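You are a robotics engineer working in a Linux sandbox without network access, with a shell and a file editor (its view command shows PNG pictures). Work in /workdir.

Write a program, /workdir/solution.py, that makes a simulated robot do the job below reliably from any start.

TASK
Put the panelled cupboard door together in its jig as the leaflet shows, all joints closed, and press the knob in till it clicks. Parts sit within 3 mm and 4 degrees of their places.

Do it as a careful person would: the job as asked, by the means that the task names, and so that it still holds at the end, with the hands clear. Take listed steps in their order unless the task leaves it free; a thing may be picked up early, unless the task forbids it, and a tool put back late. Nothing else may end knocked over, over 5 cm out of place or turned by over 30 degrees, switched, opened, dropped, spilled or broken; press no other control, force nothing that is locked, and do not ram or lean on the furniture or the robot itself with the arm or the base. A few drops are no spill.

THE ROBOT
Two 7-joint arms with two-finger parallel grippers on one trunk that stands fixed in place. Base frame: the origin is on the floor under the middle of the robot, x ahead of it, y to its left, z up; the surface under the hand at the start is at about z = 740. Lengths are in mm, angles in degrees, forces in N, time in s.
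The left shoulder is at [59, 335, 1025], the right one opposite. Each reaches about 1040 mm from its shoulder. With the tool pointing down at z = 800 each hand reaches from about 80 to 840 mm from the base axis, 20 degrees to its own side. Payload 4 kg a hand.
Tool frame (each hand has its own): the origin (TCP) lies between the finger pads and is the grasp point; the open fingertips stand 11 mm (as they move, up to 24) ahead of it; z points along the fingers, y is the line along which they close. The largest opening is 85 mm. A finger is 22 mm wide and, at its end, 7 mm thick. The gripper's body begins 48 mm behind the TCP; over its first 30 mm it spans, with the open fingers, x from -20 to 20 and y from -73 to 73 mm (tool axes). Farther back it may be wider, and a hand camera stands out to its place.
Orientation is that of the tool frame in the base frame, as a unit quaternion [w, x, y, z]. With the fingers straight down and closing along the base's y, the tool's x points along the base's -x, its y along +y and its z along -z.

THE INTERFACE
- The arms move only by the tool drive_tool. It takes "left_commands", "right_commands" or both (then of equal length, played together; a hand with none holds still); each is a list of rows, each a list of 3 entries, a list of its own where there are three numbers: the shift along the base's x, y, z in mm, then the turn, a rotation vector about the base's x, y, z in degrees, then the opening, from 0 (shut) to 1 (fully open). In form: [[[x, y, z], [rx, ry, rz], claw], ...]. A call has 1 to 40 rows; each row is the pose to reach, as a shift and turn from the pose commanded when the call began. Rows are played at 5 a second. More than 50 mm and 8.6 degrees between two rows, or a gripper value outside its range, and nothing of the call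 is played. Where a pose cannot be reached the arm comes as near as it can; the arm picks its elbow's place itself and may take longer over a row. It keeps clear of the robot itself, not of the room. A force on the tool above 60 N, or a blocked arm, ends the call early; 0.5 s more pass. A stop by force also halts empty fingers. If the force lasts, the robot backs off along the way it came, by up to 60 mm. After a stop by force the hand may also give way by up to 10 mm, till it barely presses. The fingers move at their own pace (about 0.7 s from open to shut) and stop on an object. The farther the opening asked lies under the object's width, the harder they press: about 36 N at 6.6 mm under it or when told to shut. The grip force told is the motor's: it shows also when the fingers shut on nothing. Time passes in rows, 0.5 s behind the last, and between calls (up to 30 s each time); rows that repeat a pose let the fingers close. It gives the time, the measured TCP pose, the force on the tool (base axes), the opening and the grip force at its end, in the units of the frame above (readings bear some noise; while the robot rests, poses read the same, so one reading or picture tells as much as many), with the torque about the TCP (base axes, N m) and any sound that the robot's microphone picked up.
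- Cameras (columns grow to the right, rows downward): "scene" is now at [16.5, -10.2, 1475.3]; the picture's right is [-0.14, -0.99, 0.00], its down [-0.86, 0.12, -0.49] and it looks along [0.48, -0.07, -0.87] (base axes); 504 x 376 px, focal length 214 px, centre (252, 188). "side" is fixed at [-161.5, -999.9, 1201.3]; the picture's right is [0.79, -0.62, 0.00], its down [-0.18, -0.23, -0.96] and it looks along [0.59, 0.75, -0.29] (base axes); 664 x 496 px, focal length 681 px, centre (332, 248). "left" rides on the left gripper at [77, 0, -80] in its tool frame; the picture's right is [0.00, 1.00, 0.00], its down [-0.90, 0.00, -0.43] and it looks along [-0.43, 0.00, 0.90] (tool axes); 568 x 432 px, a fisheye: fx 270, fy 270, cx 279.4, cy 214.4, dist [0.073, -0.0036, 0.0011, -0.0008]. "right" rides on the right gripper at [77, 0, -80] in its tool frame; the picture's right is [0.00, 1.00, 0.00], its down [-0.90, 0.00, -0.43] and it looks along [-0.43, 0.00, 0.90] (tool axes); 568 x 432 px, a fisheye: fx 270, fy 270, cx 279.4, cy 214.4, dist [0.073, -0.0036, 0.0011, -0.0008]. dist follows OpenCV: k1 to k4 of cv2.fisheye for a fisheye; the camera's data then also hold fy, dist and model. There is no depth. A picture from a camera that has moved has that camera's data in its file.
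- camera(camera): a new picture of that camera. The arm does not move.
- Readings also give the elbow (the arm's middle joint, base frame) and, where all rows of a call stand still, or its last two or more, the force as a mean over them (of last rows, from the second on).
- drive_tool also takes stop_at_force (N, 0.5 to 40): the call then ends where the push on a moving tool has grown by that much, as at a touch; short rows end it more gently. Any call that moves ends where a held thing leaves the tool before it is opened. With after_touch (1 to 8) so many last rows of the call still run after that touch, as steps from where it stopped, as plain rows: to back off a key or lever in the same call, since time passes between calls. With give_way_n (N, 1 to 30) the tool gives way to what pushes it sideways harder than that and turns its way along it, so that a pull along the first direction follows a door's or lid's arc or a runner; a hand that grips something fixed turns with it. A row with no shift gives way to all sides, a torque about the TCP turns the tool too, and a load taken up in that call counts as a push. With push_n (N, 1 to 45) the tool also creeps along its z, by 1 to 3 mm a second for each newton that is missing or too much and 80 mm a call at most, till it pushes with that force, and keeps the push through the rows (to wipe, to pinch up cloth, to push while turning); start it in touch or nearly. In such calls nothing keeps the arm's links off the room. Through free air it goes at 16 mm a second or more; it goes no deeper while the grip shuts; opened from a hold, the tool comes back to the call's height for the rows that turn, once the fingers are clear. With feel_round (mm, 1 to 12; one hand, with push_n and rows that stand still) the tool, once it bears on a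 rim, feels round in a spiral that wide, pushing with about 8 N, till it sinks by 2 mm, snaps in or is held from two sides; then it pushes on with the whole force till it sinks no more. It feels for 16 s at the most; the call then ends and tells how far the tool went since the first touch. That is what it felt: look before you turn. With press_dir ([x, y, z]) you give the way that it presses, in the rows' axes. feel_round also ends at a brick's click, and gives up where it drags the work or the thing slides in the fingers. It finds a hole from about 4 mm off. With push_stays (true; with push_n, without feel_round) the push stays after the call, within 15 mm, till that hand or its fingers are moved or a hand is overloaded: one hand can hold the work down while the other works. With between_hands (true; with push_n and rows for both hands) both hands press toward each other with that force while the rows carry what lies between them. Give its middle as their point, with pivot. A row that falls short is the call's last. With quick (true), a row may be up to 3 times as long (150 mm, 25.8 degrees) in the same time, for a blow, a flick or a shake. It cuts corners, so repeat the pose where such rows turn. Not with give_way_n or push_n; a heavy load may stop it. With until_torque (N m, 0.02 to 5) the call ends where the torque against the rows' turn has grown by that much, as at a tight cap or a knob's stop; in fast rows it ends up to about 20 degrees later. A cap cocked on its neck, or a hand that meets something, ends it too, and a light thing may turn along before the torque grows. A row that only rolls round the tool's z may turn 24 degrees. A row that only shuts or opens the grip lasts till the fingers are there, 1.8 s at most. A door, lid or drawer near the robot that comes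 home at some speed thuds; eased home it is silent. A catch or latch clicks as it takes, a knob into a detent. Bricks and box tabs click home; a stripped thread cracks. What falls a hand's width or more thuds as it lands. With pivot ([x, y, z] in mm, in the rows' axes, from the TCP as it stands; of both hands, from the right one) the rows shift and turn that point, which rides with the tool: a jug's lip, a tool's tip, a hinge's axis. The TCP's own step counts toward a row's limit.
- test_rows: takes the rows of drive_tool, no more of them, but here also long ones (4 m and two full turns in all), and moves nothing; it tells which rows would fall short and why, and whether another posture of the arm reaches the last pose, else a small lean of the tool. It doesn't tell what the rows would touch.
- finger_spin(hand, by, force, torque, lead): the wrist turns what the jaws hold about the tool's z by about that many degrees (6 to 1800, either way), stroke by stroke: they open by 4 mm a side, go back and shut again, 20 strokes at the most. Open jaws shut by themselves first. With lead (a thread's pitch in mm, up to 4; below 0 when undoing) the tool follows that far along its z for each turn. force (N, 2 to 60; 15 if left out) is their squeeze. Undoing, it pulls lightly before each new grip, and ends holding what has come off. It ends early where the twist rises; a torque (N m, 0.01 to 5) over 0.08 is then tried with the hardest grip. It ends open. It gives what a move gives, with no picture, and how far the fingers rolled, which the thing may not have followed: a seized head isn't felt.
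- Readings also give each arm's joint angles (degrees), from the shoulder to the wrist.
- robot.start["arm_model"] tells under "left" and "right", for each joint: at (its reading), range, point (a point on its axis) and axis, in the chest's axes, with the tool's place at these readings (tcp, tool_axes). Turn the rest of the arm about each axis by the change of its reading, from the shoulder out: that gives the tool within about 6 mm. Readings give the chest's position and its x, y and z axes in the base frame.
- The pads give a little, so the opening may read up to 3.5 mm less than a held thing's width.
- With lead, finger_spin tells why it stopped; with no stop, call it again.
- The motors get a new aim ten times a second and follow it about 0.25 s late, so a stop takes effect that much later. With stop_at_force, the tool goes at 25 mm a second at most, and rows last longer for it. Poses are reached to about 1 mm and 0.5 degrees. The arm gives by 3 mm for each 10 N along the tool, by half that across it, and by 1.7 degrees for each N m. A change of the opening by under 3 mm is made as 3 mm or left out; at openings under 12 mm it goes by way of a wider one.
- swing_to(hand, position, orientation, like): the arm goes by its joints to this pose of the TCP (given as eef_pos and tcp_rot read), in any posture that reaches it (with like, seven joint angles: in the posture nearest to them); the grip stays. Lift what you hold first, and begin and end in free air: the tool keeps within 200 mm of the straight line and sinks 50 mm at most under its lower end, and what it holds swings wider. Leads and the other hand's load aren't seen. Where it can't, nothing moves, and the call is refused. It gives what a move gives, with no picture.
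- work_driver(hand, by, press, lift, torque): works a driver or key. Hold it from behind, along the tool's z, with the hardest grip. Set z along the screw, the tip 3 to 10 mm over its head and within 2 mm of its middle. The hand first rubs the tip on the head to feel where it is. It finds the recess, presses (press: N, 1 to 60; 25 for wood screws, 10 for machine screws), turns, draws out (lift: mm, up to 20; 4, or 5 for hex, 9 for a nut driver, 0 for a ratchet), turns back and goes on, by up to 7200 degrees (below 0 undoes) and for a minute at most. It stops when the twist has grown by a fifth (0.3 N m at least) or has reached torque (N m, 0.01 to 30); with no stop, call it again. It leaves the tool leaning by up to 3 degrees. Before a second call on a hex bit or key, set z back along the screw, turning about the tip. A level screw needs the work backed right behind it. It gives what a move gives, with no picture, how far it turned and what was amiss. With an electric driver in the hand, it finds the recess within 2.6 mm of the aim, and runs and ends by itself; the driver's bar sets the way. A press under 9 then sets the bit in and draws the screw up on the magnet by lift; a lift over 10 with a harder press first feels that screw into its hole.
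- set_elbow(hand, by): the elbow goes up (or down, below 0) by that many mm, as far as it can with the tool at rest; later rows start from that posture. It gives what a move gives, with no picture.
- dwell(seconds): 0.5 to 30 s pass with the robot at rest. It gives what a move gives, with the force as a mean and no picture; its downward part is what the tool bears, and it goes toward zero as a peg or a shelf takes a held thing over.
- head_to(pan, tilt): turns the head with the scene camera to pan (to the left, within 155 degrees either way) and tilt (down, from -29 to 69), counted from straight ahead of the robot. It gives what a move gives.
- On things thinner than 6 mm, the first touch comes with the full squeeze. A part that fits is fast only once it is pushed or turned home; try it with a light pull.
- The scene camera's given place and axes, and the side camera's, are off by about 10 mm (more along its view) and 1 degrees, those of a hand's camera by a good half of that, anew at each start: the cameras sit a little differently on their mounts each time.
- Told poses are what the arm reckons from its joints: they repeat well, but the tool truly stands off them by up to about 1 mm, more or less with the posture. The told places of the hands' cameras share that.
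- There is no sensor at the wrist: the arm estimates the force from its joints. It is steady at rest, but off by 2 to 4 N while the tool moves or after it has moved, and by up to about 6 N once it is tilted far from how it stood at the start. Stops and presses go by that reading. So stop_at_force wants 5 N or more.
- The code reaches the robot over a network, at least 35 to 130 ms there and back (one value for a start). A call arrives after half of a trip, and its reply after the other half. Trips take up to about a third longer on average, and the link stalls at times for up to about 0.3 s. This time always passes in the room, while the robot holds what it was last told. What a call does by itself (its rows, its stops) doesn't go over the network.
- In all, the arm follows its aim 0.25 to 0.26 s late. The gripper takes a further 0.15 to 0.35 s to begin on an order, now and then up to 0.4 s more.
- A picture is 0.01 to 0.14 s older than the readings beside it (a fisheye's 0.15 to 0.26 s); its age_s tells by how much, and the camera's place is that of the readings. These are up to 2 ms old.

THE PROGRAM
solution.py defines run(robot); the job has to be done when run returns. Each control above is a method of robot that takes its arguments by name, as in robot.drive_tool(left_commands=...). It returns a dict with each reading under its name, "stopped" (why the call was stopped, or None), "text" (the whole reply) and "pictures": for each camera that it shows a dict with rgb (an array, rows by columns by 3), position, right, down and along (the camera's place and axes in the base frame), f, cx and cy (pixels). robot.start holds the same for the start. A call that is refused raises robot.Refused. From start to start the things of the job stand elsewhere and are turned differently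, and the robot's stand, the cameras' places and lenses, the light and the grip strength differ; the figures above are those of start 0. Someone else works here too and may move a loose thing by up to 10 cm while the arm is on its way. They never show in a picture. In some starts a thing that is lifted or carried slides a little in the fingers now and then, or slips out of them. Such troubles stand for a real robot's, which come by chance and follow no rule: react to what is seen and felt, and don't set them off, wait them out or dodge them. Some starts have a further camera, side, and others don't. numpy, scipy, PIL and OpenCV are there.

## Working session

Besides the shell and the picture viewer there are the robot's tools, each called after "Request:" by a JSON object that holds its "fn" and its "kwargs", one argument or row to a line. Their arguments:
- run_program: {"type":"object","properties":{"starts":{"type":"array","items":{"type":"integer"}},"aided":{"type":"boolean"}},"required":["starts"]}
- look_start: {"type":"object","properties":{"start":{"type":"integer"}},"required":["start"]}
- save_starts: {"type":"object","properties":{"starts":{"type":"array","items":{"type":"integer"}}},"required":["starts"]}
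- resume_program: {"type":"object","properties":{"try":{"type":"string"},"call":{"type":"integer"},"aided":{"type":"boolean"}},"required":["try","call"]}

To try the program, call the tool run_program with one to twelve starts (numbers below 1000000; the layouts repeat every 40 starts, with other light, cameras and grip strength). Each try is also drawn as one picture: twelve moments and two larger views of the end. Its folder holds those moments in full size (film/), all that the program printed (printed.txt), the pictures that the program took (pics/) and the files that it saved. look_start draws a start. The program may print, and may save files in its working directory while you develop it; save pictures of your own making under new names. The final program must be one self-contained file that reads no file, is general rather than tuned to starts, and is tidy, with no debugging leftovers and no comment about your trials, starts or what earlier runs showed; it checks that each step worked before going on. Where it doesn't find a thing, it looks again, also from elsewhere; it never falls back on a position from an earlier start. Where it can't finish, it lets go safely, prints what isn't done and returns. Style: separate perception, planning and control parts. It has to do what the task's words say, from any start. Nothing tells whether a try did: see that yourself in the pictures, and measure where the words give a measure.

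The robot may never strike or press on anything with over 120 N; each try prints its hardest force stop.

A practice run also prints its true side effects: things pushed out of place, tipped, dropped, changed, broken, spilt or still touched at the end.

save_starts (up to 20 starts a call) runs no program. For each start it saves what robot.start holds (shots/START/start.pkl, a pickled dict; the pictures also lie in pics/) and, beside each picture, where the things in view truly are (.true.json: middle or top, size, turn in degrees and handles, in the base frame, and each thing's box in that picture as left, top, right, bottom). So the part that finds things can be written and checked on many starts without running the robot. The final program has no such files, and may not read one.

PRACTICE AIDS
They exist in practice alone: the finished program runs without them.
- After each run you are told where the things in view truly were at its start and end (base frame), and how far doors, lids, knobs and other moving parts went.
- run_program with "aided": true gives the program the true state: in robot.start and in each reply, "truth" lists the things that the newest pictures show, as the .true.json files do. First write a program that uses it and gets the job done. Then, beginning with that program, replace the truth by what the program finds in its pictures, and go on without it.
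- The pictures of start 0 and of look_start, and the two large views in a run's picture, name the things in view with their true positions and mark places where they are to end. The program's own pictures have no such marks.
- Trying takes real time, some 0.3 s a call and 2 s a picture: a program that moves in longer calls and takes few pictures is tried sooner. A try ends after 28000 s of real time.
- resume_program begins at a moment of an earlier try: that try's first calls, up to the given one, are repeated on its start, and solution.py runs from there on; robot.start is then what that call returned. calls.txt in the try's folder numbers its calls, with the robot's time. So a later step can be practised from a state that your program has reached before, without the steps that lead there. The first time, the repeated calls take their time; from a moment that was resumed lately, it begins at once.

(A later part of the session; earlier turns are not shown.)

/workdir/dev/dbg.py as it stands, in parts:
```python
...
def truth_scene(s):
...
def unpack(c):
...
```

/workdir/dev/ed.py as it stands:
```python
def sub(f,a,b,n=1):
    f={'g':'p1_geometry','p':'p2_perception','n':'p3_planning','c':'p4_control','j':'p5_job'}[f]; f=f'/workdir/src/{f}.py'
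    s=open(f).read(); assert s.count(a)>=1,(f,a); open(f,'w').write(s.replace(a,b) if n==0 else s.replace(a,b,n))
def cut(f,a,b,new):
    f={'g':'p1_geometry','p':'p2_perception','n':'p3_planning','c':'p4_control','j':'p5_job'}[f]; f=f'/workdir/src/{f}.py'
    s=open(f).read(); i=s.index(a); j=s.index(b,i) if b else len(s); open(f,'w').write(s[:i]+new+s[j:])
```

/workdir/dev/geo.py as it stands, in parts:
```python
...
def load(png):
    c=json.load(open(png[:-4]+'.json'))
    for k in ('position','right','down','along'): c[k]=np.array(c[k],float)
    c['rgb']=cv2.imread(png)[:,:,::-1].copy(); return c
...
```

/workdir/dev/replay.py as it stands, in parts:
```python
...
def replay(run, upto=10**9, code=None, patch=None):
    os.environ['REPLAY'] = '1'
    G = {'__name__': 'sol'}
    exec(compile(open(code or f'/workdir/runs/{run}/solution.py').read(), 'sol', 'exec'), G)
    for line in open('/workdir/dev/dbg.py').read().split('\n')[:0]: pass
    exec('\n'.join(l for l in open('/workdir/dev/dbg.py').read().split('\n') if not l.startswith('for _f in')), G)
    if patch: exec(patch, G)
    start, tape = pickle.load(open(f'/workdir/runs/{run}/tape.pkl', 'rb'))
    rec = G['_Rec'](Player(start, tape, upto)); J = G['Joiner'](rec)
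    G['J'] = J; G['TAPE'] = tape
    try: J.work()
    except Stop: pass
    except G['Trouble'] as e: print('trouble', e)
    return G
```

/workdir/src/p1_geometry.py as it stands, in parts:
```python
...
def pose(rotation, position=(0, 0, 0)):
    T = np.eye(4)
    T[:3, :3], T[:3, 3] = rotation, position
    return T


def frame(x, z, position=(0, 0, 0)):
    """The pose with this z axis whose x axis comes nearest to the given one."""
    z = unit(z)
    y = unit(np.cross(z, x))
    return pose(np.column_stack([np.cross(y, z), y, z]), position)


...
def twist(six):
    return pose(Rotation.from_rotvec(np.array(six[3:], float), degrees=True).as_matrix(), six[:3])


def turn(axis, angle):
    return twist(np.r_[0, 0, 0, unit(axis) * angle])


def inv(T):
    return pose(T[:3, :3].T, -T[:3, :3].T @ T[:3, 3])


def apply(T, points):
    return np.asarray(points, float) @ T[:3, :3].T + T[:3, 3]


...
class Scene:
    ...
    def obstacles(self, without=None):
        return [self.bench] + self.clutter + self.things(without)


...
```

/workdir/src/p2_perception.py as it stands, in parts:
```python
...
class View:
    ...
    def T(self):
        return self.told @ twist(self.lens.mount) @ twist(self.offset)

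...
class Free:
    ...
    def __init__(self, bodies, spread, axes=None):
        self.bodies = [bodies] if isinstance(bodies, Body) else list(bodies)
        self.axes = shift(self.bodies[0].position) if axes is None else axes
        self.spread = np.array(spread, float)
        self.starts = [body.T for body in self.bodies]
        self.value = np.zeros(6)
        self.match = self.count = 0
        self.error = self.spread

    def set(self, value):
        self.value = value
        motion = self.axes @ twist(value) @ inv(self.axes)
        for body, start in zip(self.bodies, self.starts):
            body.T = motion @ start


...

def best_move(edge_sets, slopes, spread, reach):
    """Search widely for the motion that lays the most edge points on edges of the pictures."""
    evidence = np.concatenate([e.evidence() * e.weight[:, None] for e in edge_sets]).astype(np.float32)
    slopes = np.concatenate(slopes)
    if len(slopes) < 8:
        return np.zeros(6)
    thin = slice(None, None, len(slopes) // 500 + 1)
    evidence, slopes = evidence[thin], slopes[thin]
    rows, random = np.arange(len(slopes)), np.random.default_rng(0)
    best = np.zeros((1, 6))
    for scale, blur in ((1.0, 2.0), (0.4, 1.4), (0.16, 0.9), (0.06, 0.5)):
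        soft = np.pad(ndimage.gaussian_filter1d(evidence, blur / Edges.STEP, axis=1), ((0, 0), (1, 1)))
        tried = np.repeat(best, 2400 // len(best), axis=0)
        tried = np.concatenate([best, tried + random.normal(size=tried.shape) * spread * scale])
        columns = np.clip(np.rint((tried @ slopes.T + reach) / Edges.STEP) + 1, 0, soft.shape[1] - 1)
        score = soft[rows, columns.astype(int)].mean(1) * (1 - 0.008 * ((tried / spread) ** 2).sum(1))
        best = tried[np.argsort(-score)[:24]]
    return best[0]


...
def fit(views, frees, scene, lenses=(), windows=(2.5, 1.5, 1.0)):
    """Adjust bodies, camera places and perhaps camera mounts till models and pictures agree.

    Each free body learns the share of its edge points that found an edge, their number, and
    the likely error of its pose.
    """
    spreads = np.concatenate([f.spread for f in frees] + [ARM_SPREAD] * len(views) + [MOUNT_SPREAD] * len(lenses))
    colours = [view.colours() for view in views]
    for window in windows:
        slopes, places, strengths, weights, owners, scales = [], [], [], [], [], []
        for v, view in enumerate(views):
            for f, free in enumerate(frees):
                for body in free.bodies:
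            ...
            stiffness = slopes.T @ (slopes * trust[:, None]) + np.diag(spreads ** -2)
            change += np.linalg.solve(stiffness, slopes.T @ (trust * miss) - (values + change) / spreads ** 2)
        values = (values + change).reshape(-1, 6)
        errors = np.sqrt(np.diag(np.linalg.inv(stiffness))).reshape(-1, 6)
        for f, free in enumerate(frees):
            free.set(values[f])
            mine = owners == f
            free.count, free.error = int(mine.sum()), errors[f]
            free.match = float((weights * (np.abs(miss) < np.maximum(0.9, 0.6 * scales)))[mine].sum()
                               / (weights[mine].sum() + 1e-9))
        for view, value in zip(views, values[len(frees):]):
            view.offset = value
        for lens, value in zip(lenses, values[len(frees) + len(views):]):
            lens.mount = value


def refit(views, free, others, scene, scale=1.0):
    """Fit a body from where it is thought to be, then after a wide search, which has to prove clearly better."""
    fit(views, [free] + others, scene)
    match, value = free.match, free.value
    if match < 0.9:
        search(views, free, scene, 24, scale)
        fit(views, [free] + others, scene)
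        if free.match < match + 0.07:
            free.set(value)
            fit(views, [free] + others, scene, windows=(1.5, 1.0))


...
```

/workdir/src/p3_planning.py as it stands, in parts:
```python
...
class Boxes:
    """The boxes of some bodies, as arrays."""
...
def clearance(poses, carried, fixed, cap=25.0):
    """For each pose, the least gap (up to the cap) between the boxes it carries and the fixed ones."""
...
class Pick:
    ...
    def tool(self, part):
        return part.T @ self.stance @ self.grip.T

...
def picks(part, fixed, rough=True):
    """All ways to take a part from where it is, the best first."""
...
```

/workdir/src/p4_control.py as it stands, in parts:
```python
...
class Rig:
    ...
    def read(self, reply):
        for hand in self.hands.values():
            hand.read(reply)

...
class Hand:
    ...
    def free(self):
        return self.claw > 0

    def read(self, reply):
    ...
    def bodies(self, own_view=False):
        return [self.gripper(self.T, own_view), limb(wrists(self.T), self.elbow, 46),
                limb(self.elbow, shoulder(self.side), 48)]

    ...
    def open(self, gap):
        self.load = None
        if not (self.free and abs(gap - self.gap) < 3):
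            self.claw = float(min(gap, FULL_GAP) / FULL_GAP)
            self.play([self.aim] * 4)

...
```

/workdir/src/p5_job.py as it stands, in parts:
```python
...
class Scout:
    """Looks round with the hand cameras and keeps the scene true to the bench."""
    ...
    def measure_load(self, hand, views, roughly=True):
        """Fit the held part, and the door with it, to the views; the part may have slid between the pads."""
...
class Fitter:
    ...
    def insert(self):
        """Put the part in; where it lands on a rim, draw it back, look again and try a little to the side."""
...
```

```bash
cd /workdir && for s in 43 44 49; do echo == $s; grep -B4 "TROUBLE" runs/020_start$s/log.txt | grep -v "post \|snap\|groove\|clutter\|short\|no way\|^--" | cut -c1-175 | head -32; done
```

```text
== 43
[247] TAKE end rail [474.11 -94.24 750.  ] -1 cost 0.7 toolz [ 0.1  -0.7  -0.71] w 36 open 52 
[254]   place [ 0.63 -0.54  0.  ] [0.   0.   0.09] match 1.00 132
[256]   feel right (10,) False went [  0.6   0.  -32.9] left [-0.31 -0.39 -0.67] F [-0.9 -0.1  2.7]
[257]   shut right 36.0 24.0 [-2.   1.2  2.3]
[259] TROUBLE the fingers did not shut on the end rail (last fit 1.00 132)
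[349]   feel right (10,) False went [ -0.2   0.  -50.2] left [-0.01 -0.51  0.18] F [-2.5  0.6  0.5]
[350]   shut right 14.0 14.1 [-2.3  0.7  0.5]
[351]   taken option 2 gap 14.1 [-17.  38. -31.  86.  21.  62.  71.]
[352]   STOPPED: stopped (right hand): the held thing left the tool; the commanded pose is now the measured one
[352] TROUBLE the panel slipped out of the right hand (last fit 0.40 144)
[458]   looks_home True [-0.16 -1.11  1.23 -0.06 -0.36 -0.02] 0.60 160
[458] CLOSED right panel
[458] TROUBLE no panel can be found (last fit 0.60 160)
[532]   stock drilled stile [497.8  214.81 750.  ] [-0.99 -0.16  0.  ] [ 0.16 -0.99 -0.  ]
[532]   stock knob [372.23  -5.67 752.21] [-0.56 -0.8  -0.23] [ 0.83 -0.55 -0.11]
[532] TROUBLE no panel can be found (last fit 0.29 810)
[598]   stock drilled stile [497.8  214.81 750.  ] [-0.99 -0.16  0.  ] [ 0.16 -0.99 -0.  ]
[598]   stock knob [372.23  -5.67 752.21] [-0.56 -0.8  -0.23] [ 0.83 -0.55 -0.11]
[598] TROUBLE no panel can be found (last fit 0.29 795)
[667]   stock drilled stile [497.8  214.81 750.  ] [-0.99 -0.16  0.  ] [ 0.16 -0.99 -0.  ]
[667]   stock knob [372.23  -5.67 752.21] [-0.56 -0.8  -0.23] [ 0.83 -0.55 -0.11]
[667] TROUBLE no panel can be found (last fit 0.31 795)
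[734]   stock drilled stile [497.8  214.81 750.  ] [-0.99 -0.16  0.  ] [ 0.16 -0.99 -0.  ]
[734]   stock knob [372.23  -5.67 752.21] [-0.56 -0.8  -0.23] [ 0.83 -0.55 -0.11]
[734] TROUBLE no panel can be found (last fit 0.33 803)
== 44
[226] TAKE end rail [ 582.37 -295.7   750.  ] -1 cost 0.1 toolz [ 0.5   0.07 -0.87] w 36 open 52 
[233]   place [-0.88 -0.65 -0.  ] [ 0.   -0.    0.07] match 0.95 132
[235]   feel right (10,) False went [ -0.4  -0.5 -33.8] left [ 0.4  -0.18  0.13] F [-0.2  2.6 -0.6]
[236]   shut right 36.0 0.0 [-0.1  2.2 -1.4]
[238] TROUBLE the fingers did not shut on the end rail (last fit 0.95 132)
[281]   feel right (10,) False went [  0.7  -0.2 -34. ] left [-0.02 -0.24  0.23] F [-0.5  1.3 -1.2]
[282]   shut right 36.0 35.9 [-0.3  1.1 -1.1]
[283]   taken option 0 gap 35.9 [-27.  50. -53. 122. 112.  32. -89.]
[394] TAKE panel [ 784.21 -264.08  808.5 ] -1 cost 8.0 toolz [ 0.94 -0.   -0.34] w 69 open 85 
[403]   place [0. 0. 0.] [0. 0. 0.] match 0.82 124
[405]   feel right (10,) False went [  0.4  -0.1 -50.5] left [-0.63  0.17  0.17] F [ 0.6  1.9 -1. ]
[406]   shut right 69.0 72.1 [ 0.7  2.  -1.1]
[408] TROUBLE the fingers did not shut on the panel (last fit 0.82 124)
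[439] TAKE panel [ 784.21 -264.08  808.5 ] -1 cost 8.0 toolz [ 0.94 -0.   -0.34] w 69 open 85 
[446]   place [0. 0. 0.] [0. 0. 0.] match 0.90 124
[448]   feel right (10,) False went [  0.2  -0.4 -50. ] left [-0.63  0.17 -0.13] F [ 0.3  0.8 -1.2]
[449]   shut right 69.0 72.1 [ 0.   0.9 -1.3]
[451] TROUBLE the fingers did not shut on the panel (last fit 0.90 124)
[479] TAKE panel [ 784.21 -264.08  808.5 ] -1 cost 8.0 toolz [ 0.94 -0.   -0.34] w 69 open 85 
[484]   place [0. 0. 0.] [0. 0. 0.] match 0.81 123
[486]   feel right (10,) False went [  0.3  -0.3 -49.6] left [ 0.07  1.07 -0.33] F [ 1.6  2.2 -1.4]
[487]   shut right 69.0 72.1 [ 0.7  1.9 -1.4]
[489] TROUBLE the fingers did not shut on the panel (last fit 0.81 123)
[518] TAKE panel [ 784.21 -264.08  808.5 ] -1 cost 8.0 toolz [ 0.94 -0.   -0.34] w 69 open 85 
[523]   place [0. 0. 0.] [0. 0. 0.] match 0.78 123
[525]   feel right (10,) False went [  0.3  -0.1 -49.5] left [-0.43 -0.43 -0.03] F [ 0.   2.7 -0.5]
[526]   shut right 69.0 72.1 [ 1.6  2.1 -1.5]
[528] TROUBLE the fingers did not shut on the panel (last fit 0.78 123)
[557] TAKE panel [ 784.21 -264.08  808.5 ] -1 cost 8.0 toolz [ 0.94 -0.   -0.34] w 69 open 85 
[562]   place [0. 0. 0.] [0. 0. 0.] match 0.86 124
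[564]   feel right (10,) False went [  0.8   0.1 -49.2] left [-0.63 -0.33  0.07] F [ 0.4  2.  -2. ]
[565]   shut right 69.0 72.1 [ 0.3  1.7 -2. ]
== 49
[295]   place [0. 0. 0.] [0. 0. 0.] match 0.45 188
[297]   feel right (10,) False went [ -0.6  -0.3 -50.2] left [ 0.57  0.07 -0.03] F [1.7 0.7 0. ]
[298]   shut right 14.0 14.0 [1.6 0.5 0.2]
[299]   STOPPED: stopped in row 2 (right hand): the held thing left the tool; the commanded pose is now the measured one
[299] TROUBLE the panel slipped out of the right hand (last fit 0.45 188)
[376]   shut right 14.0 14.0 [0.5 1.  0.5]
[377]   taken option 0 gap 14.0 [ -7.  43. -28.  78.  33.  68.  62.]
[460]   looks_home True [ 0.4   0.49  0.54 -0.02  0.16 -0.03] 0.94 291
[460] CLOSED top stile
[460] TROUBLE no knob can be taken (last fit 0.94 291)
[489]   stock knob [682.12 -11.17 753.23] [-0.47  0.85 -0.25] [-0.87 -0.49 -0.01]
[489] TROUBLE no knob can be taken (last fit 0.82 284)
[514]   stock knob [682.12 -11.17 753.23] [-0.47  0.85 -0.25] [-0.87 -0.49 -0.01]
[514] TROUBLE no knob can be taken (last fit 0.83 281)
[539]   stock knob [682.12 -11.17 753.23] [-0.47  0.85 -0.25] [-0.87 -0.49 -0.01]
[539] TROUBLE no knob can be taken (last fit 0.84 283)
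[564]   stock knob [682.12 -11.17 753.23] [-0.47  0.85 -0.25] [-0.87 -0.49 -0.01]
[564] TROUBLE no knob can be taken (last fit 0.81 273)
[589]   stock knob [682.12 -11.17 753.23] [-0.47  0.85 -0.25] [-0.87 -0.49 -0.01]
[589] TROUBLE no knob can be taken (last fit 0.84 279)
```

```bash
cd /workdir && cat > /tmp/v.py <<'E'
import pickle,sys,numpy as np,cv2
run=sys.argv[1]; start,tape=pickle.load(open(f'/workdir/runs/{run}/tape.pkl','rb'))
a,b=int(sys.argv[2]),int(sys.argv[3]); step=int(sys.argv[4]) if len(sys.argv)>4 else 1
ims=[]
for n in range(a,b+1):
    nm,k,r=tape[n-1]
    if nm=='camera':
        im=np.asarray(r['pictures'][k['camera']]['rgb'])[::-1,::-1].copy(); cv2.putText(im,f"{n} {k['camera']}",(5,20),0,0.7,(255,0,0),2); ims.append(im)
ims=ims[::step][:6]
while len(ims)%3: ims.append(ims[0]*0)
cv2.imwrite('/tmp/o.png',np.concatenate([np.concatenate(ims[i:i+3],1) for i in range(0,len(ims),3)])[:,:,::-1])
E
python /tmp/v.py 020_start42 140 160; cp /tmp/o.png /tmp/o1.png;  python /tmp/v.py 020_start42 800 836
```

```text
(no output)
```

View /tmp/o1.png

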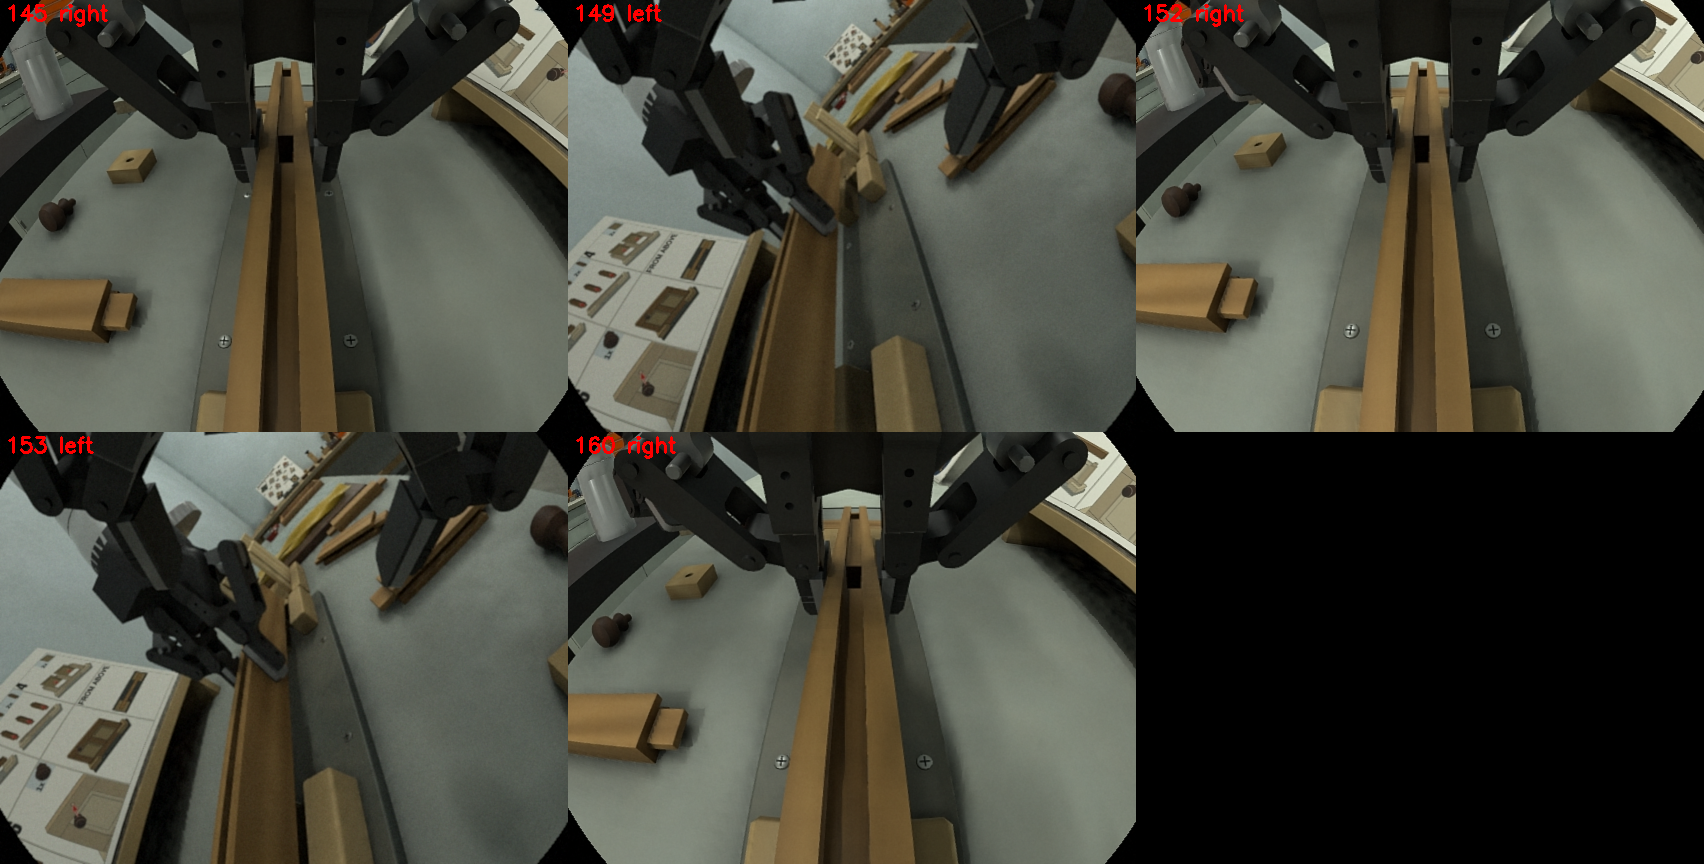

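View /tmp/o.png

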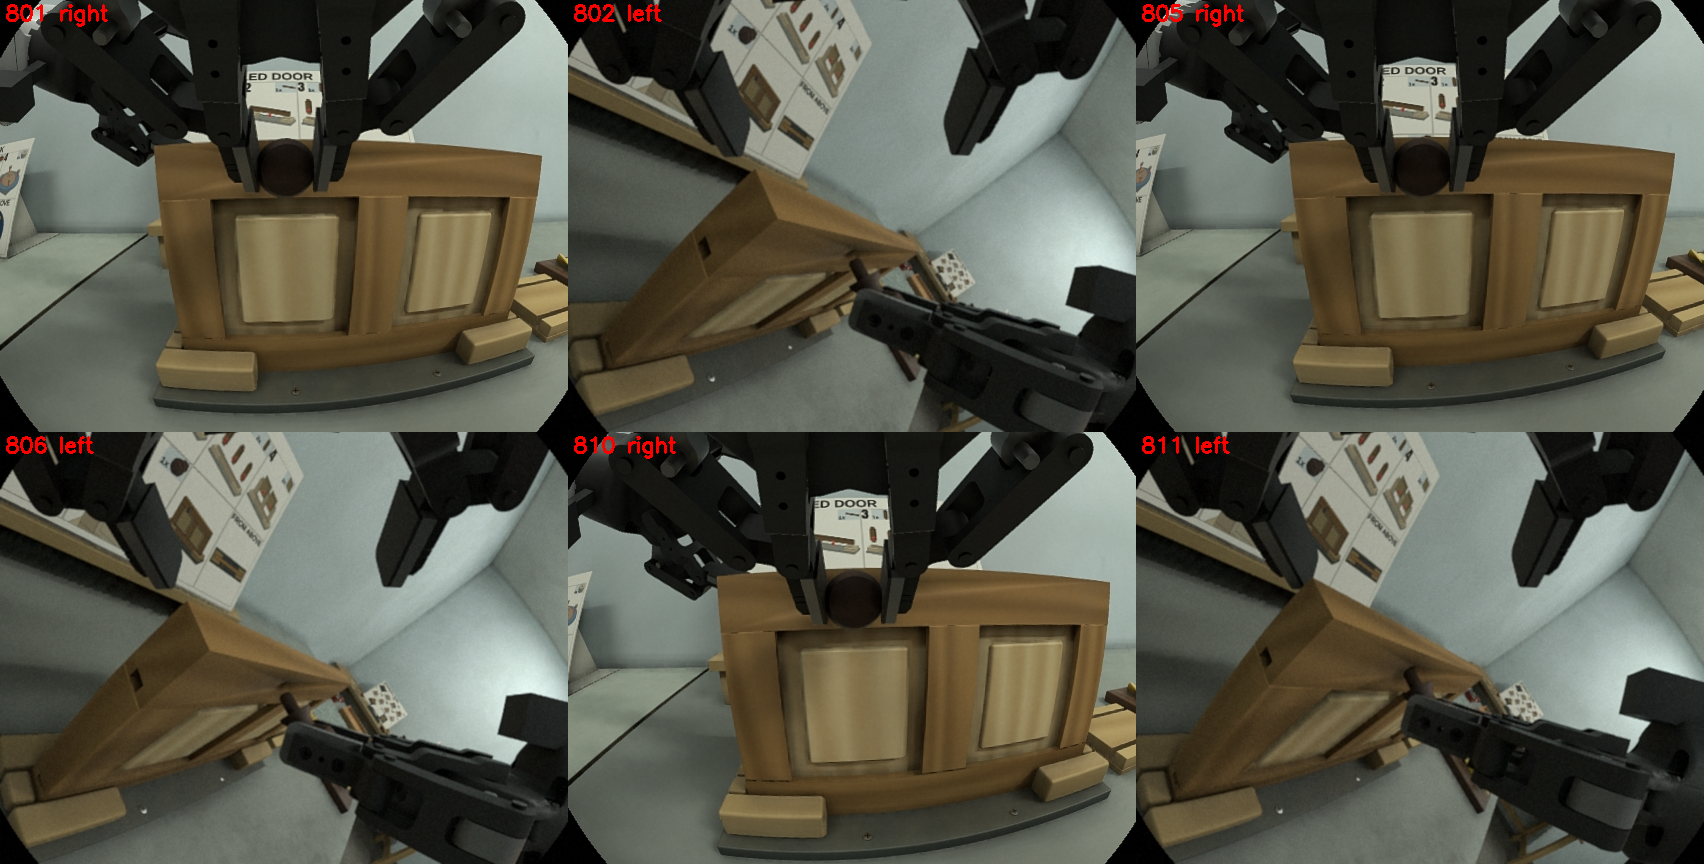

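```bash
cd /workdir && cat > /tmp/r.py <<'E'
import sys; sys.path.insert(0,'/workdir/dev')
from replay import *
G=replay('020_start42',820); globals().update(G)
L,R=J.rig.hands[1],J.rig.hands[-1]
print(L.T,L.joints,L.elbow); print(R.T,R.joints,R.elbow)
for i,b in enumerate(J.scene.obstacles()+R.bodies()):
    c=[round(float(clearance(np.eye(4),Boxes([x]),Boxes([b]),60)[0])) for x in L.bodies()]
    if min(c)<60: print(b.kind,b.position,c)
print(TAPE[819][2]['text'][:900])
E
time python /tmp/r.py; python /tmp/v.py 020_start42 824 836;
```

```text
Looking again, since the bottom stile does not go in.
Looking again, since the end rail slipped out of the left hand.
Looking again, since the drilled stile slipped out of the left hand.
Looking again, since the drilled stile slipped out of the left hand.
Looking again, since the knob slipped out of the right hand.
[[ -0.    -1.     0.01 619.1 ]
 [ -0.87  -0.    -0.5   70.3 ]
 [  0.5   -0.01  -0.87 953.2 ]
 [  0.     0.     0.     1.  ]] [ -4.3  44.5 -29.6  71.1  -9.8  59.3  78.4] [ 351.   357.7 1327. ]
[[ -0.65   0.07   0.76 575.3 ]
 [  0.05   1.    -0.04 -23.6 ]
 [ -0.76   0.01  -0.65 928.6 ]
 [  0.     0.     0.     1.  ]] [ 26.4  38.1 -33.  107.5  95.   55.   54.2] [ 292.9 -220.9 1358. ]
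end rail [621.36  41.89 842.44] [18, 60, 60]
panel [617.51 -23.81 841.85] [41, 60, 60]
drilled stile [618.03 -89.13 915.44] [5, 60, 60]
knob [584.29 -23.54 918.25] [58, 60, 60]
hand [575.3 -23.6 928.6] [23, 60, 60]
clock: 1306.9
left_eef_pos: [619.1, 70.3, 953.2]
left_tcp_rot: [-0.18, -0.683, 0.683, -0.187]
left_contact_force: [2.8, -0.6, 0.9]
left_torque: [0.21, 0.25, -0.3]
left_finger_gap: 33.9
left_finger_force: 0.3
left_joint angles: [-4.3, 44.5, -29.6, 71.1, -9.8, 59.3, 78.4]
left_elbow: [351.0, 357.7, 1327.0]
right_eef_pos: [575.3, -23.6, 928.6]
right_tcp_rot: [0.418, 0.032, 0.908, -0.01]
right_contact_force: [-0.2, 3.7, -0.5]
right_torque: [-0.24, -0.15, -0.14]
right_finger_gap: 28.5
right_finger_force: 37.3
right_joint angles: [26.4, 38.1, -33.0, 107.5, 95.0, 55.0, 54.2]
right_elbow: [292.9, -220.9, 1358.0]
left joints allow a turn about the tool's z of: [140.0, -280.0]
chest position: [-0.0, 0.2, 1024.8]
chest axes: [[1.0, 0.0, 0.0], [0.0, 1.0, 0.0], [0.0, 0.0, 1.0]]
head pan, tilt: [-21.6, 53.0]
stopped in row 11 (left hand): the force on the tool changed by as much as was asked; the comm
real	0m59.734s
user	1m16.821s
sys	0m0.810s
```

```bash
cd /workdir && grep -h "feel" runs/020_*/log.txt | grep "(10,) True\|(6,) True\|(7,) True" | cut -c1-140; grep -h "stock knob\|stock rail\|stock.*rail" runs/020_start49/log.txt | head -4; grep -h "LAY\|INSTALL\|TAKE" runs/020_start49/log.txt | head -12 | cut -c1-140; cat > /tmp/k.py <<'E'
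exec(open('/workdir/dev/dbg.py').read())
sc=truth_scene(9); k=[b for b in sc.loose if b.kind=='knob'][0]
k.T=frame(Z,(-0.47,0.85,-0.25),(682.12,-11.17,753.23))@turn(Y,-90)
print(k.T)
o=picks(k,Boxes(sc.obstacles(k))); print(len(o),[(round(x.cost,1),x.grip.width,x.opening,x.tool(k)[:3,2].round(2)) for x in o[:5]])
sc=truth_scene(36); k=[b for b in sc.loose if b.kind=='knob'][0]
o=picks(k,Boxes(sc.obstacles(k))); print(len(o),[(round(x.cost,1),x.grip.width,x.tool(k)[2,2].round(2)) for x in o[:60:4]])
E
python /tmp/k.py
```

```text
[228]   feel right (6,) True went [ -0.4  -0.1 -27.6] left [ 0.34 -0.14 -4.  ] F [-1.7 -1.4 -0.3]
[312]   feel right (6,) True went [  0.1  -0.9 -30.2] left [ 0.15  0.33 -1.14] F [-0.3  1.8  1.3]
[820]   feel left (10,) True went [  1.8 -15.5 -24.7] left [ -1.43 -12.26 -22.79] F [ 2.8 -0.6  0.9]
[ 94]   stock end rail [ 446.68 -278.12  750.  ] [-0.88  0.48  0.  ] [-0.48 -0.88  0.  ]
[ 94]   stock end rail [ 472.83 -114.43  750.  ] [ 0.65 -0.76  0.  ] [ 0.76  0.65 -0.  ]
[ 94]   stock middle rail [ 796.57 -145.18  750.  ] [-0.36  0.93 -0.  ] [-0.93 -0.36 -0.  ]
[ 94]   stock knob [682.12 -11.17 753.23] [-0.47  0.85 -0.25] [-0.87 -0.49 -0.01]
[ 94] INSTALL bottom stile 2.6
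[ 94] TAKE plain stile [634.72 309.32 750.  ] 1 cost 0.5 toolz [ 0.32  0.12 -0.94] w 36 open 52 
[147] INSTALL right rail 0.0
[147] TAKE end rail [ 472.83 -114.43  750.  ] -1 cost 0.0 toolz [-0.46  0.54 -0.71] w 36 open 52 
[181] INSTALL left rail 0.4
[181] TAKE end rail [ 446.68 -278.12  750.  ] -1 cost 0.0 toolz [-0.62  0.34 -0.71] w 36 open 52 
[222] TAKE middle rail [ 796.57 -145.18  750.  ] 1 cost 2.8 toolz [ 0.35 -0.62 -0.7 ] w 37 open 53 rough
[233] LAY middle rail [478.58 -94.62 750.  ] [0. 1. 0.]
[248] INSTALL middle rail 0.0
[248] TAKE middle rail [479.93 -94.71 750.  ] -1 cost 0.0 toolz [-0.01  0.71 -0.71] w 36 open 52 
[287] INSTALL right panel 0.0
[287] TAKE panel [ 613.82 -315.33  808.49] -1 cost 0.0 toolz [-0. -0. -1.] w 14 open 30 
[[ -0.47   0.88   0.12 682.12]
 [  0.85   0.48  -0.22 -11.17]
 [ -0.25   0.    -0.97 753.23]
 [  0.     0.     0.     1.  ]]
0 []
204 [(np.float64(2.7), 28.8, np.float64(-1.0)), (np.float64(2.7), 28.8, np.float64(-1.0)), (np.float64(2.7), 28.8, np.float64(-1.0)), (np.float64(2.7), 28.8, np.float64(-1.0)), (np.float64(2.7), 28.8, np.float64(-1.0)), (np.float64(2.9), 28.8, np.float64(-1.0)), (np.float64(2.9), 28.8, np.float64(-1.0)), (np.float64(3.5), 28.8, np.float64(-1.0)), (np.float64(3.5), 28.8, np.float64(-1.0)), (np.float64(3.5), 28.8, np.float64(-1.0)), (np.float64(3.5), 28.8, np.float64(-1.0)), (np.float64(3.5), 28.8, np.float64(-1.0)), (np.float64(3.5), 28.8, np.float64(-1.0)), (np.float64(3.7), 28.8, np.float64(-0.97)), (np.float64(3.7), 28.8, np.float64(-0.97))]
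```

```bash
cd /workdir && cp -r src src_v2 && cat > /tmp/e.py <<'E'
exec(open('/workdir/dev/ed.py').read())
# leverage
cut('p','def best_move(','    rows, random = np.arange','''def say(slopes, weights, spread):
    """Each edge point's share in fixing a pose; the few that alone fix some freedom count most."""
    scaled = slopes * spread
    leverage = weights * np.einsum("ni,ij,nj->n", scaled, np.linalg.inv(scaled.T @ (scaled * weights[:, None]) + np.eye(6)), scaled)
    return 0.6 * leverage / (leverage.sum() + 1e-9) + 0.4 * weights / (weights.sum() + 1e-9)


def best_move(edge_sets, slopes, spread, reach):
    """Search widely for the motion that lays the most edge points on edges of the pictures."""
    slopes = np.concatenate(slopes)
    if len(slopes) < 8:
        return np.zeros(6)
    shares = say(slopes, np.concatenate([e.weight for e in edge_sets]), spread)
    drawn = np.searchsorted(np.cumsum(shares), np.linspace(0.001, 0.999, 500))
    evidence, slopes = np.concatenate([e.evidence() for e in edge_sets]).astype(np.float32)[drawn], slopes[drawn]
''')
cut('p','            free.match = float((weights * (np.abs(miss)','        for view, value in zip(views','''            found = (np.abs(miss) < np.maximum(0.9, 0.6 * scales))[mine]
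            free.match = float(found @ weights[mine] / (weights[mine].sum() + 1e-9))
            free.proof = float(found @ say(slopes[mine, 6 * f:6 * f + 6], weights[mine], free.spread))
''')
sub('p','self.match = self.count = 0','self.match = self.proof = self.count = 0')
sub('p','''    Each free body learns the share of its edge points that found an edge, their number, and
    the likely error of its pose.''','''    Each free body learns the number of its edge points, the share of them that found an edge
    (plainly as match, by their say as proof), and the likely error of its pose.''')
sub('p','''    match, value = free.match, free.value
    if match < 0.9:''','''    proof, value = free.proof, free.value
    if proof < 0.93:''')
sub('p','if free.match < match + 0.07:','if free.proof < proof + 0.05:')
E
python /tmp/e.py; cat > /tmp/cs.py <<'E'
import sys,glob
for _f in sorted(glob.glob(sys.argv[1]+'/p[1-4]*.py')): exec(open(_f).read())
exec('\n'.join(l for l in open('/workdir/dev/dbg.py').read().split('\n') if not l.startswith('for _f in')))
C=pickle.load(open('/workdir/dev/cases.pkl','rb'))
print(len(C),C[0].keys(),set(c.get('what') or c.get('type') or c.get('tag') for c in C))
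E
python /tmp/cs.py src
```

```text
58 dict_keys(['tag', 'n', 'part', 'things', 'door', 'hand', 'views', 'run']) {'confirm', 'place', 'load'}
```

```bash
cd /workdir && cat > /tmp/cs.py <<'E'
import sys,glob,os
os.environ['OMP_NUM_THREADS']='1'
for _f in sorted(glob.glob(sys.argv[1]+'/p[1-5]*.py')): exec(open(_f).read())
exec('\n'.join(l for l in open('/workdir/dev/dbg.py').read().split('\n') if not l.startswith('for _f in')))
C=pickle.load(open('/workdir/dev/cases.pkl','rb'))
rng=np.random.default_rng(1)
for i,c in enumerate(C):
    if c['tag']!='load' or len(c['views'])<2: continue
    out=[]
    for d in ([0]*6,[4,0,-3,0,0,0],[-4,0,3,0,0,0],[3,0,4,0,3,0],[-3,0,-4,0,-3,0]):
        V,part,sc=unpack(c); H=type('H',(),{})(); H.T=c['hand']; H.load=part; T0=part.T.copy()
        part.T=H.T@twist(d)@inv(H.T)@T0; H.held=inv(H.T)@part.T
        try: Scout(None,sc,None).measure_load(H,V)
        except Trouble: out.append(None); continue
        out.append(part.T)
    print(i,part.kind[-6:],[None if o is None else round(float(np.abs(apply(o,part.shape.skin)-apply(out[0],part.shape.skin)).max()),1) for o in out[1:]],'d0 %.1f'%np.abs(apply(T0,part.shape.skin)-apply(out[0],part.shape.skin)).max(),flush=True)
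E
python /tmp/cs.py src_v2 > /tmp/a.txt & python /tmp/cs.py src > /tmp/b.txt; wait; paste /tmp/a.txt /tmp/b.txt | column -t -s$'\t'
```

```text
bash: column: command not found
```

```bash
paste /tmp/a.txt /tmp/b.txt
```

```text
2  stile [2.1, 2.2, 7.5, 2.2] d0 4.4	2  stile [2.5, 3.6, 7.5, 2.1] d0 4.4
3  stile [0.0, 0.0, 0.1, 0.0] d0 2.0	3  stile [0.1, 0.0, 0.1, 5.1] d0 2.0
4  stile [4.0, 0.8, 0.2, 0.2] d0 1.3	4  stile [0.2, 0.8, 0.2, 0.2] d0 1.3
5  stile [4.5, 0.7, 0.7, 0.1] d0 1.1	5  stile [0.1, 0.7, 0.7, 0.1] d0 1.1
8 e rail [0.1, 0.2, 0.2, 0.1] d0 1.6	8 e rail [0.2, 0.1, 0.1, 0.1] d0 1.6
9 e rail [0.1, 0.1, 0.0, 0.1] d0 1.4	9 e rail [0.1, 0.1, 0.1, 0.1] d0 1.4
12 d rail [0.0, 0.0, 0.1, 0.0] d0 1.7	12 d rail [0.0, 0.1, 0.0, 0.0] d0 1.7
13 d rail [0.1, 0.2, 0.2, 0.1] d0 0.4	13 d rail [0.0, 0.2, 0.2, 0.1] d0 0.4
16 d rail [0.1, 0.0, 0.2, 0.1] d0 1.7	16 d rail [0.1, 0.0, 0.1, 0.1] d0 1.7
17 d rail [0.1, 0.0, 0.1, 0.1] d0 2.6	17 d rail [0.4, 0.0, 0.0, 1.8] d0 2.6
20 panel [0.0, 0.0, 0.1, 0.0] d0 1.4	20 panel [0.0, 0.0, 0.1, 0.0] d0 1.4
21 panel [0.5, 2.8, 0.4, 1.6] d0 3.0	21 panel [0.7, 0.3, 1.2, 1.8] d0 3.0
22 panel [0.1, 0.2, 0.5, 1.6] d0 1.0	22 panel [0.6, 0.3, 0.5, 1.4] d0 0.9
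23 panel [0.9, 0.2, 0.9, 1.1] d0 2.1	23 panel [0.9, 0.3, 0.9, 1.1] d0 2.1
24 panel [4.7, 1.3, 1.3, 1.5] d0 1.9	24 panel [1.3, 1.3, 1.2, 1.3] d0 1.8
27 panel [11.5, 2.0, 2.0, 2.0] d0 1.5	27 panel [3.0, 2.0, 1.9, 2.2] d0 1.5
28 panel [0.3, 0.1, 0.2, 0.1] d0 2.2	28 panel [0.1, 0.0, 0.1, 0.0] d0 2.2
29 panel [0.4, 0.1, 0.3, 0.2] d0 5.8	29 panel [0.4, 0.0, 0.4, 0.2] d0 5.7
30 panel [3.2, 1.4, 3.4, 0.1] d0 2.4	30 panel [0.1, 1.5, 3.3, 0.2] d0 2.4
34  stile [1.3, 0.4, 8.5, 1.0] d0 2.8	34  stile [1.3, 0.9, 8.6, 1.4] d0 2.8
35  stile [2.8, 4.8, 1.7, 1.7] d0 3.9	35  stile [2.9, 0.0, 0.1, 0.0] d0 3.8
36  stile [4.1, 2.6, 1.7, 0.2] d0 3.0	36  stile [2.6, 1.7, 1.8, 0.2] d0 3.0
37  stile [2.5, 2.8, 2.8, 0.1] d0 1.3	37  stile [0.1, 2.8, 2.8, 0.1] d0 1.3
38  stile [2.3, 2.8, 2.9, 0.1] d0 0.4	38  stile [2.3, 2.9, 3.0, 0.0] d0 0.4
39  stile [2.4, 0.0, 2.9, 0.1] d0 1.1	39  stile [0.0, 0.0, 3.0, 0.1] d0 1.1
42 e rail [0.0, 0.0, 0.0, 0.0] d0 2.2	42 e rail [0.0, 0.0, 0.0, 0.0] d0 2.2
43 e rail [0.0, 0.1, 0.0, 0.0] d0 0.5	43 e rail [0.0, 0.1, 0.0, 0.0] d0 0.5
46 d rail [0.1, 0.1, 0.0, 0.0] d0 1.9	46 d rail [0.1, 0.1, 0.0, 0.0] d0 1.9
47 d rail [0.0, 0.1, 0.1, 0.0] d0 0.5	47 d rail [0.1, 0.1, 0.1, 0.0] d0 0.5
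50 d rail [0.0, 0.0, 0.0, 0.0] d0 1.9	50 d rail [0.0, 0.0, 0.0, 0.0] d0 1.9
51 d rail [0.0, 0.0, 0.0, 0.0] d0 0.6	51 d rail [0.0, 0.0, 0.0, 0.0] d0 0.6
54 panel [0.1, 0.2, 1.7, 1.4] d0 1.4	54 panel [0.2, 0.1, 1.6, 1.3] d0 1.3
55 panel [1.4, 1.4, 1.4, 1.9] d0 3.2	55 panel [1.4, 1.4, 1.3, 1.9] d0 3.2
```

```bash
cd /workdir && for d in runs/020_*; do echo $d $(stat -c %y $d/solution.py | cut -c12-19) $(ls -tr $d/pics | head -1 | xargs -I{} stat -c %y $d/pics/{} | cut -c12-19) $(stat -c %y $d/log.txt | cut -c12-19) $(tail -1 $d/log.txt); done; ls runs/020_start46; du -sh runs; df -h /workdir | tail -1; head -c 600 runs/020_start46/calls.txt
```

```text
runs/020_start42 20:47:52 00:00:00 21:30:33 [958] cpu 71 clock [1536.6] pics 206
runs/020_start43 20:47:08 00:00:00 21:26:11 [736] cpu 153 clock [1405.0] pics 174
runs/020_start44 20:47:08 00:00:00 21:14:46 [610] cpu 56 clock [1009.5] pics 125
runs/020_start46 20:47:05 00:00:00 21:12:17 [509] cpu 54 clock [837.3] pics 92
runs/020_start47 20:47:50 00:00:00 21:15:38 [539] cpu 68 clock [951.8] pics 95
runs/020_start49 20:47:08 00:00:00 21:15:51 [590] cpu 52 clock [985.5] pics 129
calls.txt
film
film.png
log.txt
pics
printed.txt
snaps.pkl
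solution.py
tape.pkl
2.0G	runs
/dev/vda        252G  3.8G   78G   5% /
1 2.6 s swing_to
2 5.7 s swing_to
3 6.8 s dwell
4 7.0 s camera
5 10.0 s swing_to
6 11.1 s dwell
7 11.2 s camera
8 13.6 s swing_to
9 14.7 s dwell
10 14.8 s camera
11 17.4 s swing_to
12 18.5 s dwell
13 18.7 s camera
14 22.6 s swing_to
15 24.3 s swing_to
16 25.5 s dwell
17 25.6 s camera
18 28.5 s swing_to
19 29.6 s dwell
20 29.8 s camera
21 32.1 s swing_to
22 33.2 s dwell
23 33.3 s camera
24 35.9 s swing_to
25 37.0 s dwell
26 37.2 s camera
27 40.3 s swing_to
28 41.5 s dwell
29 41.6 s camera
30 45.8 s swing_to
31 48.6 s swing_to
32 48.7 s test_rows
33 49.7 s drive_tool
34 50.8 s dwell
35 51.0 s ca
```

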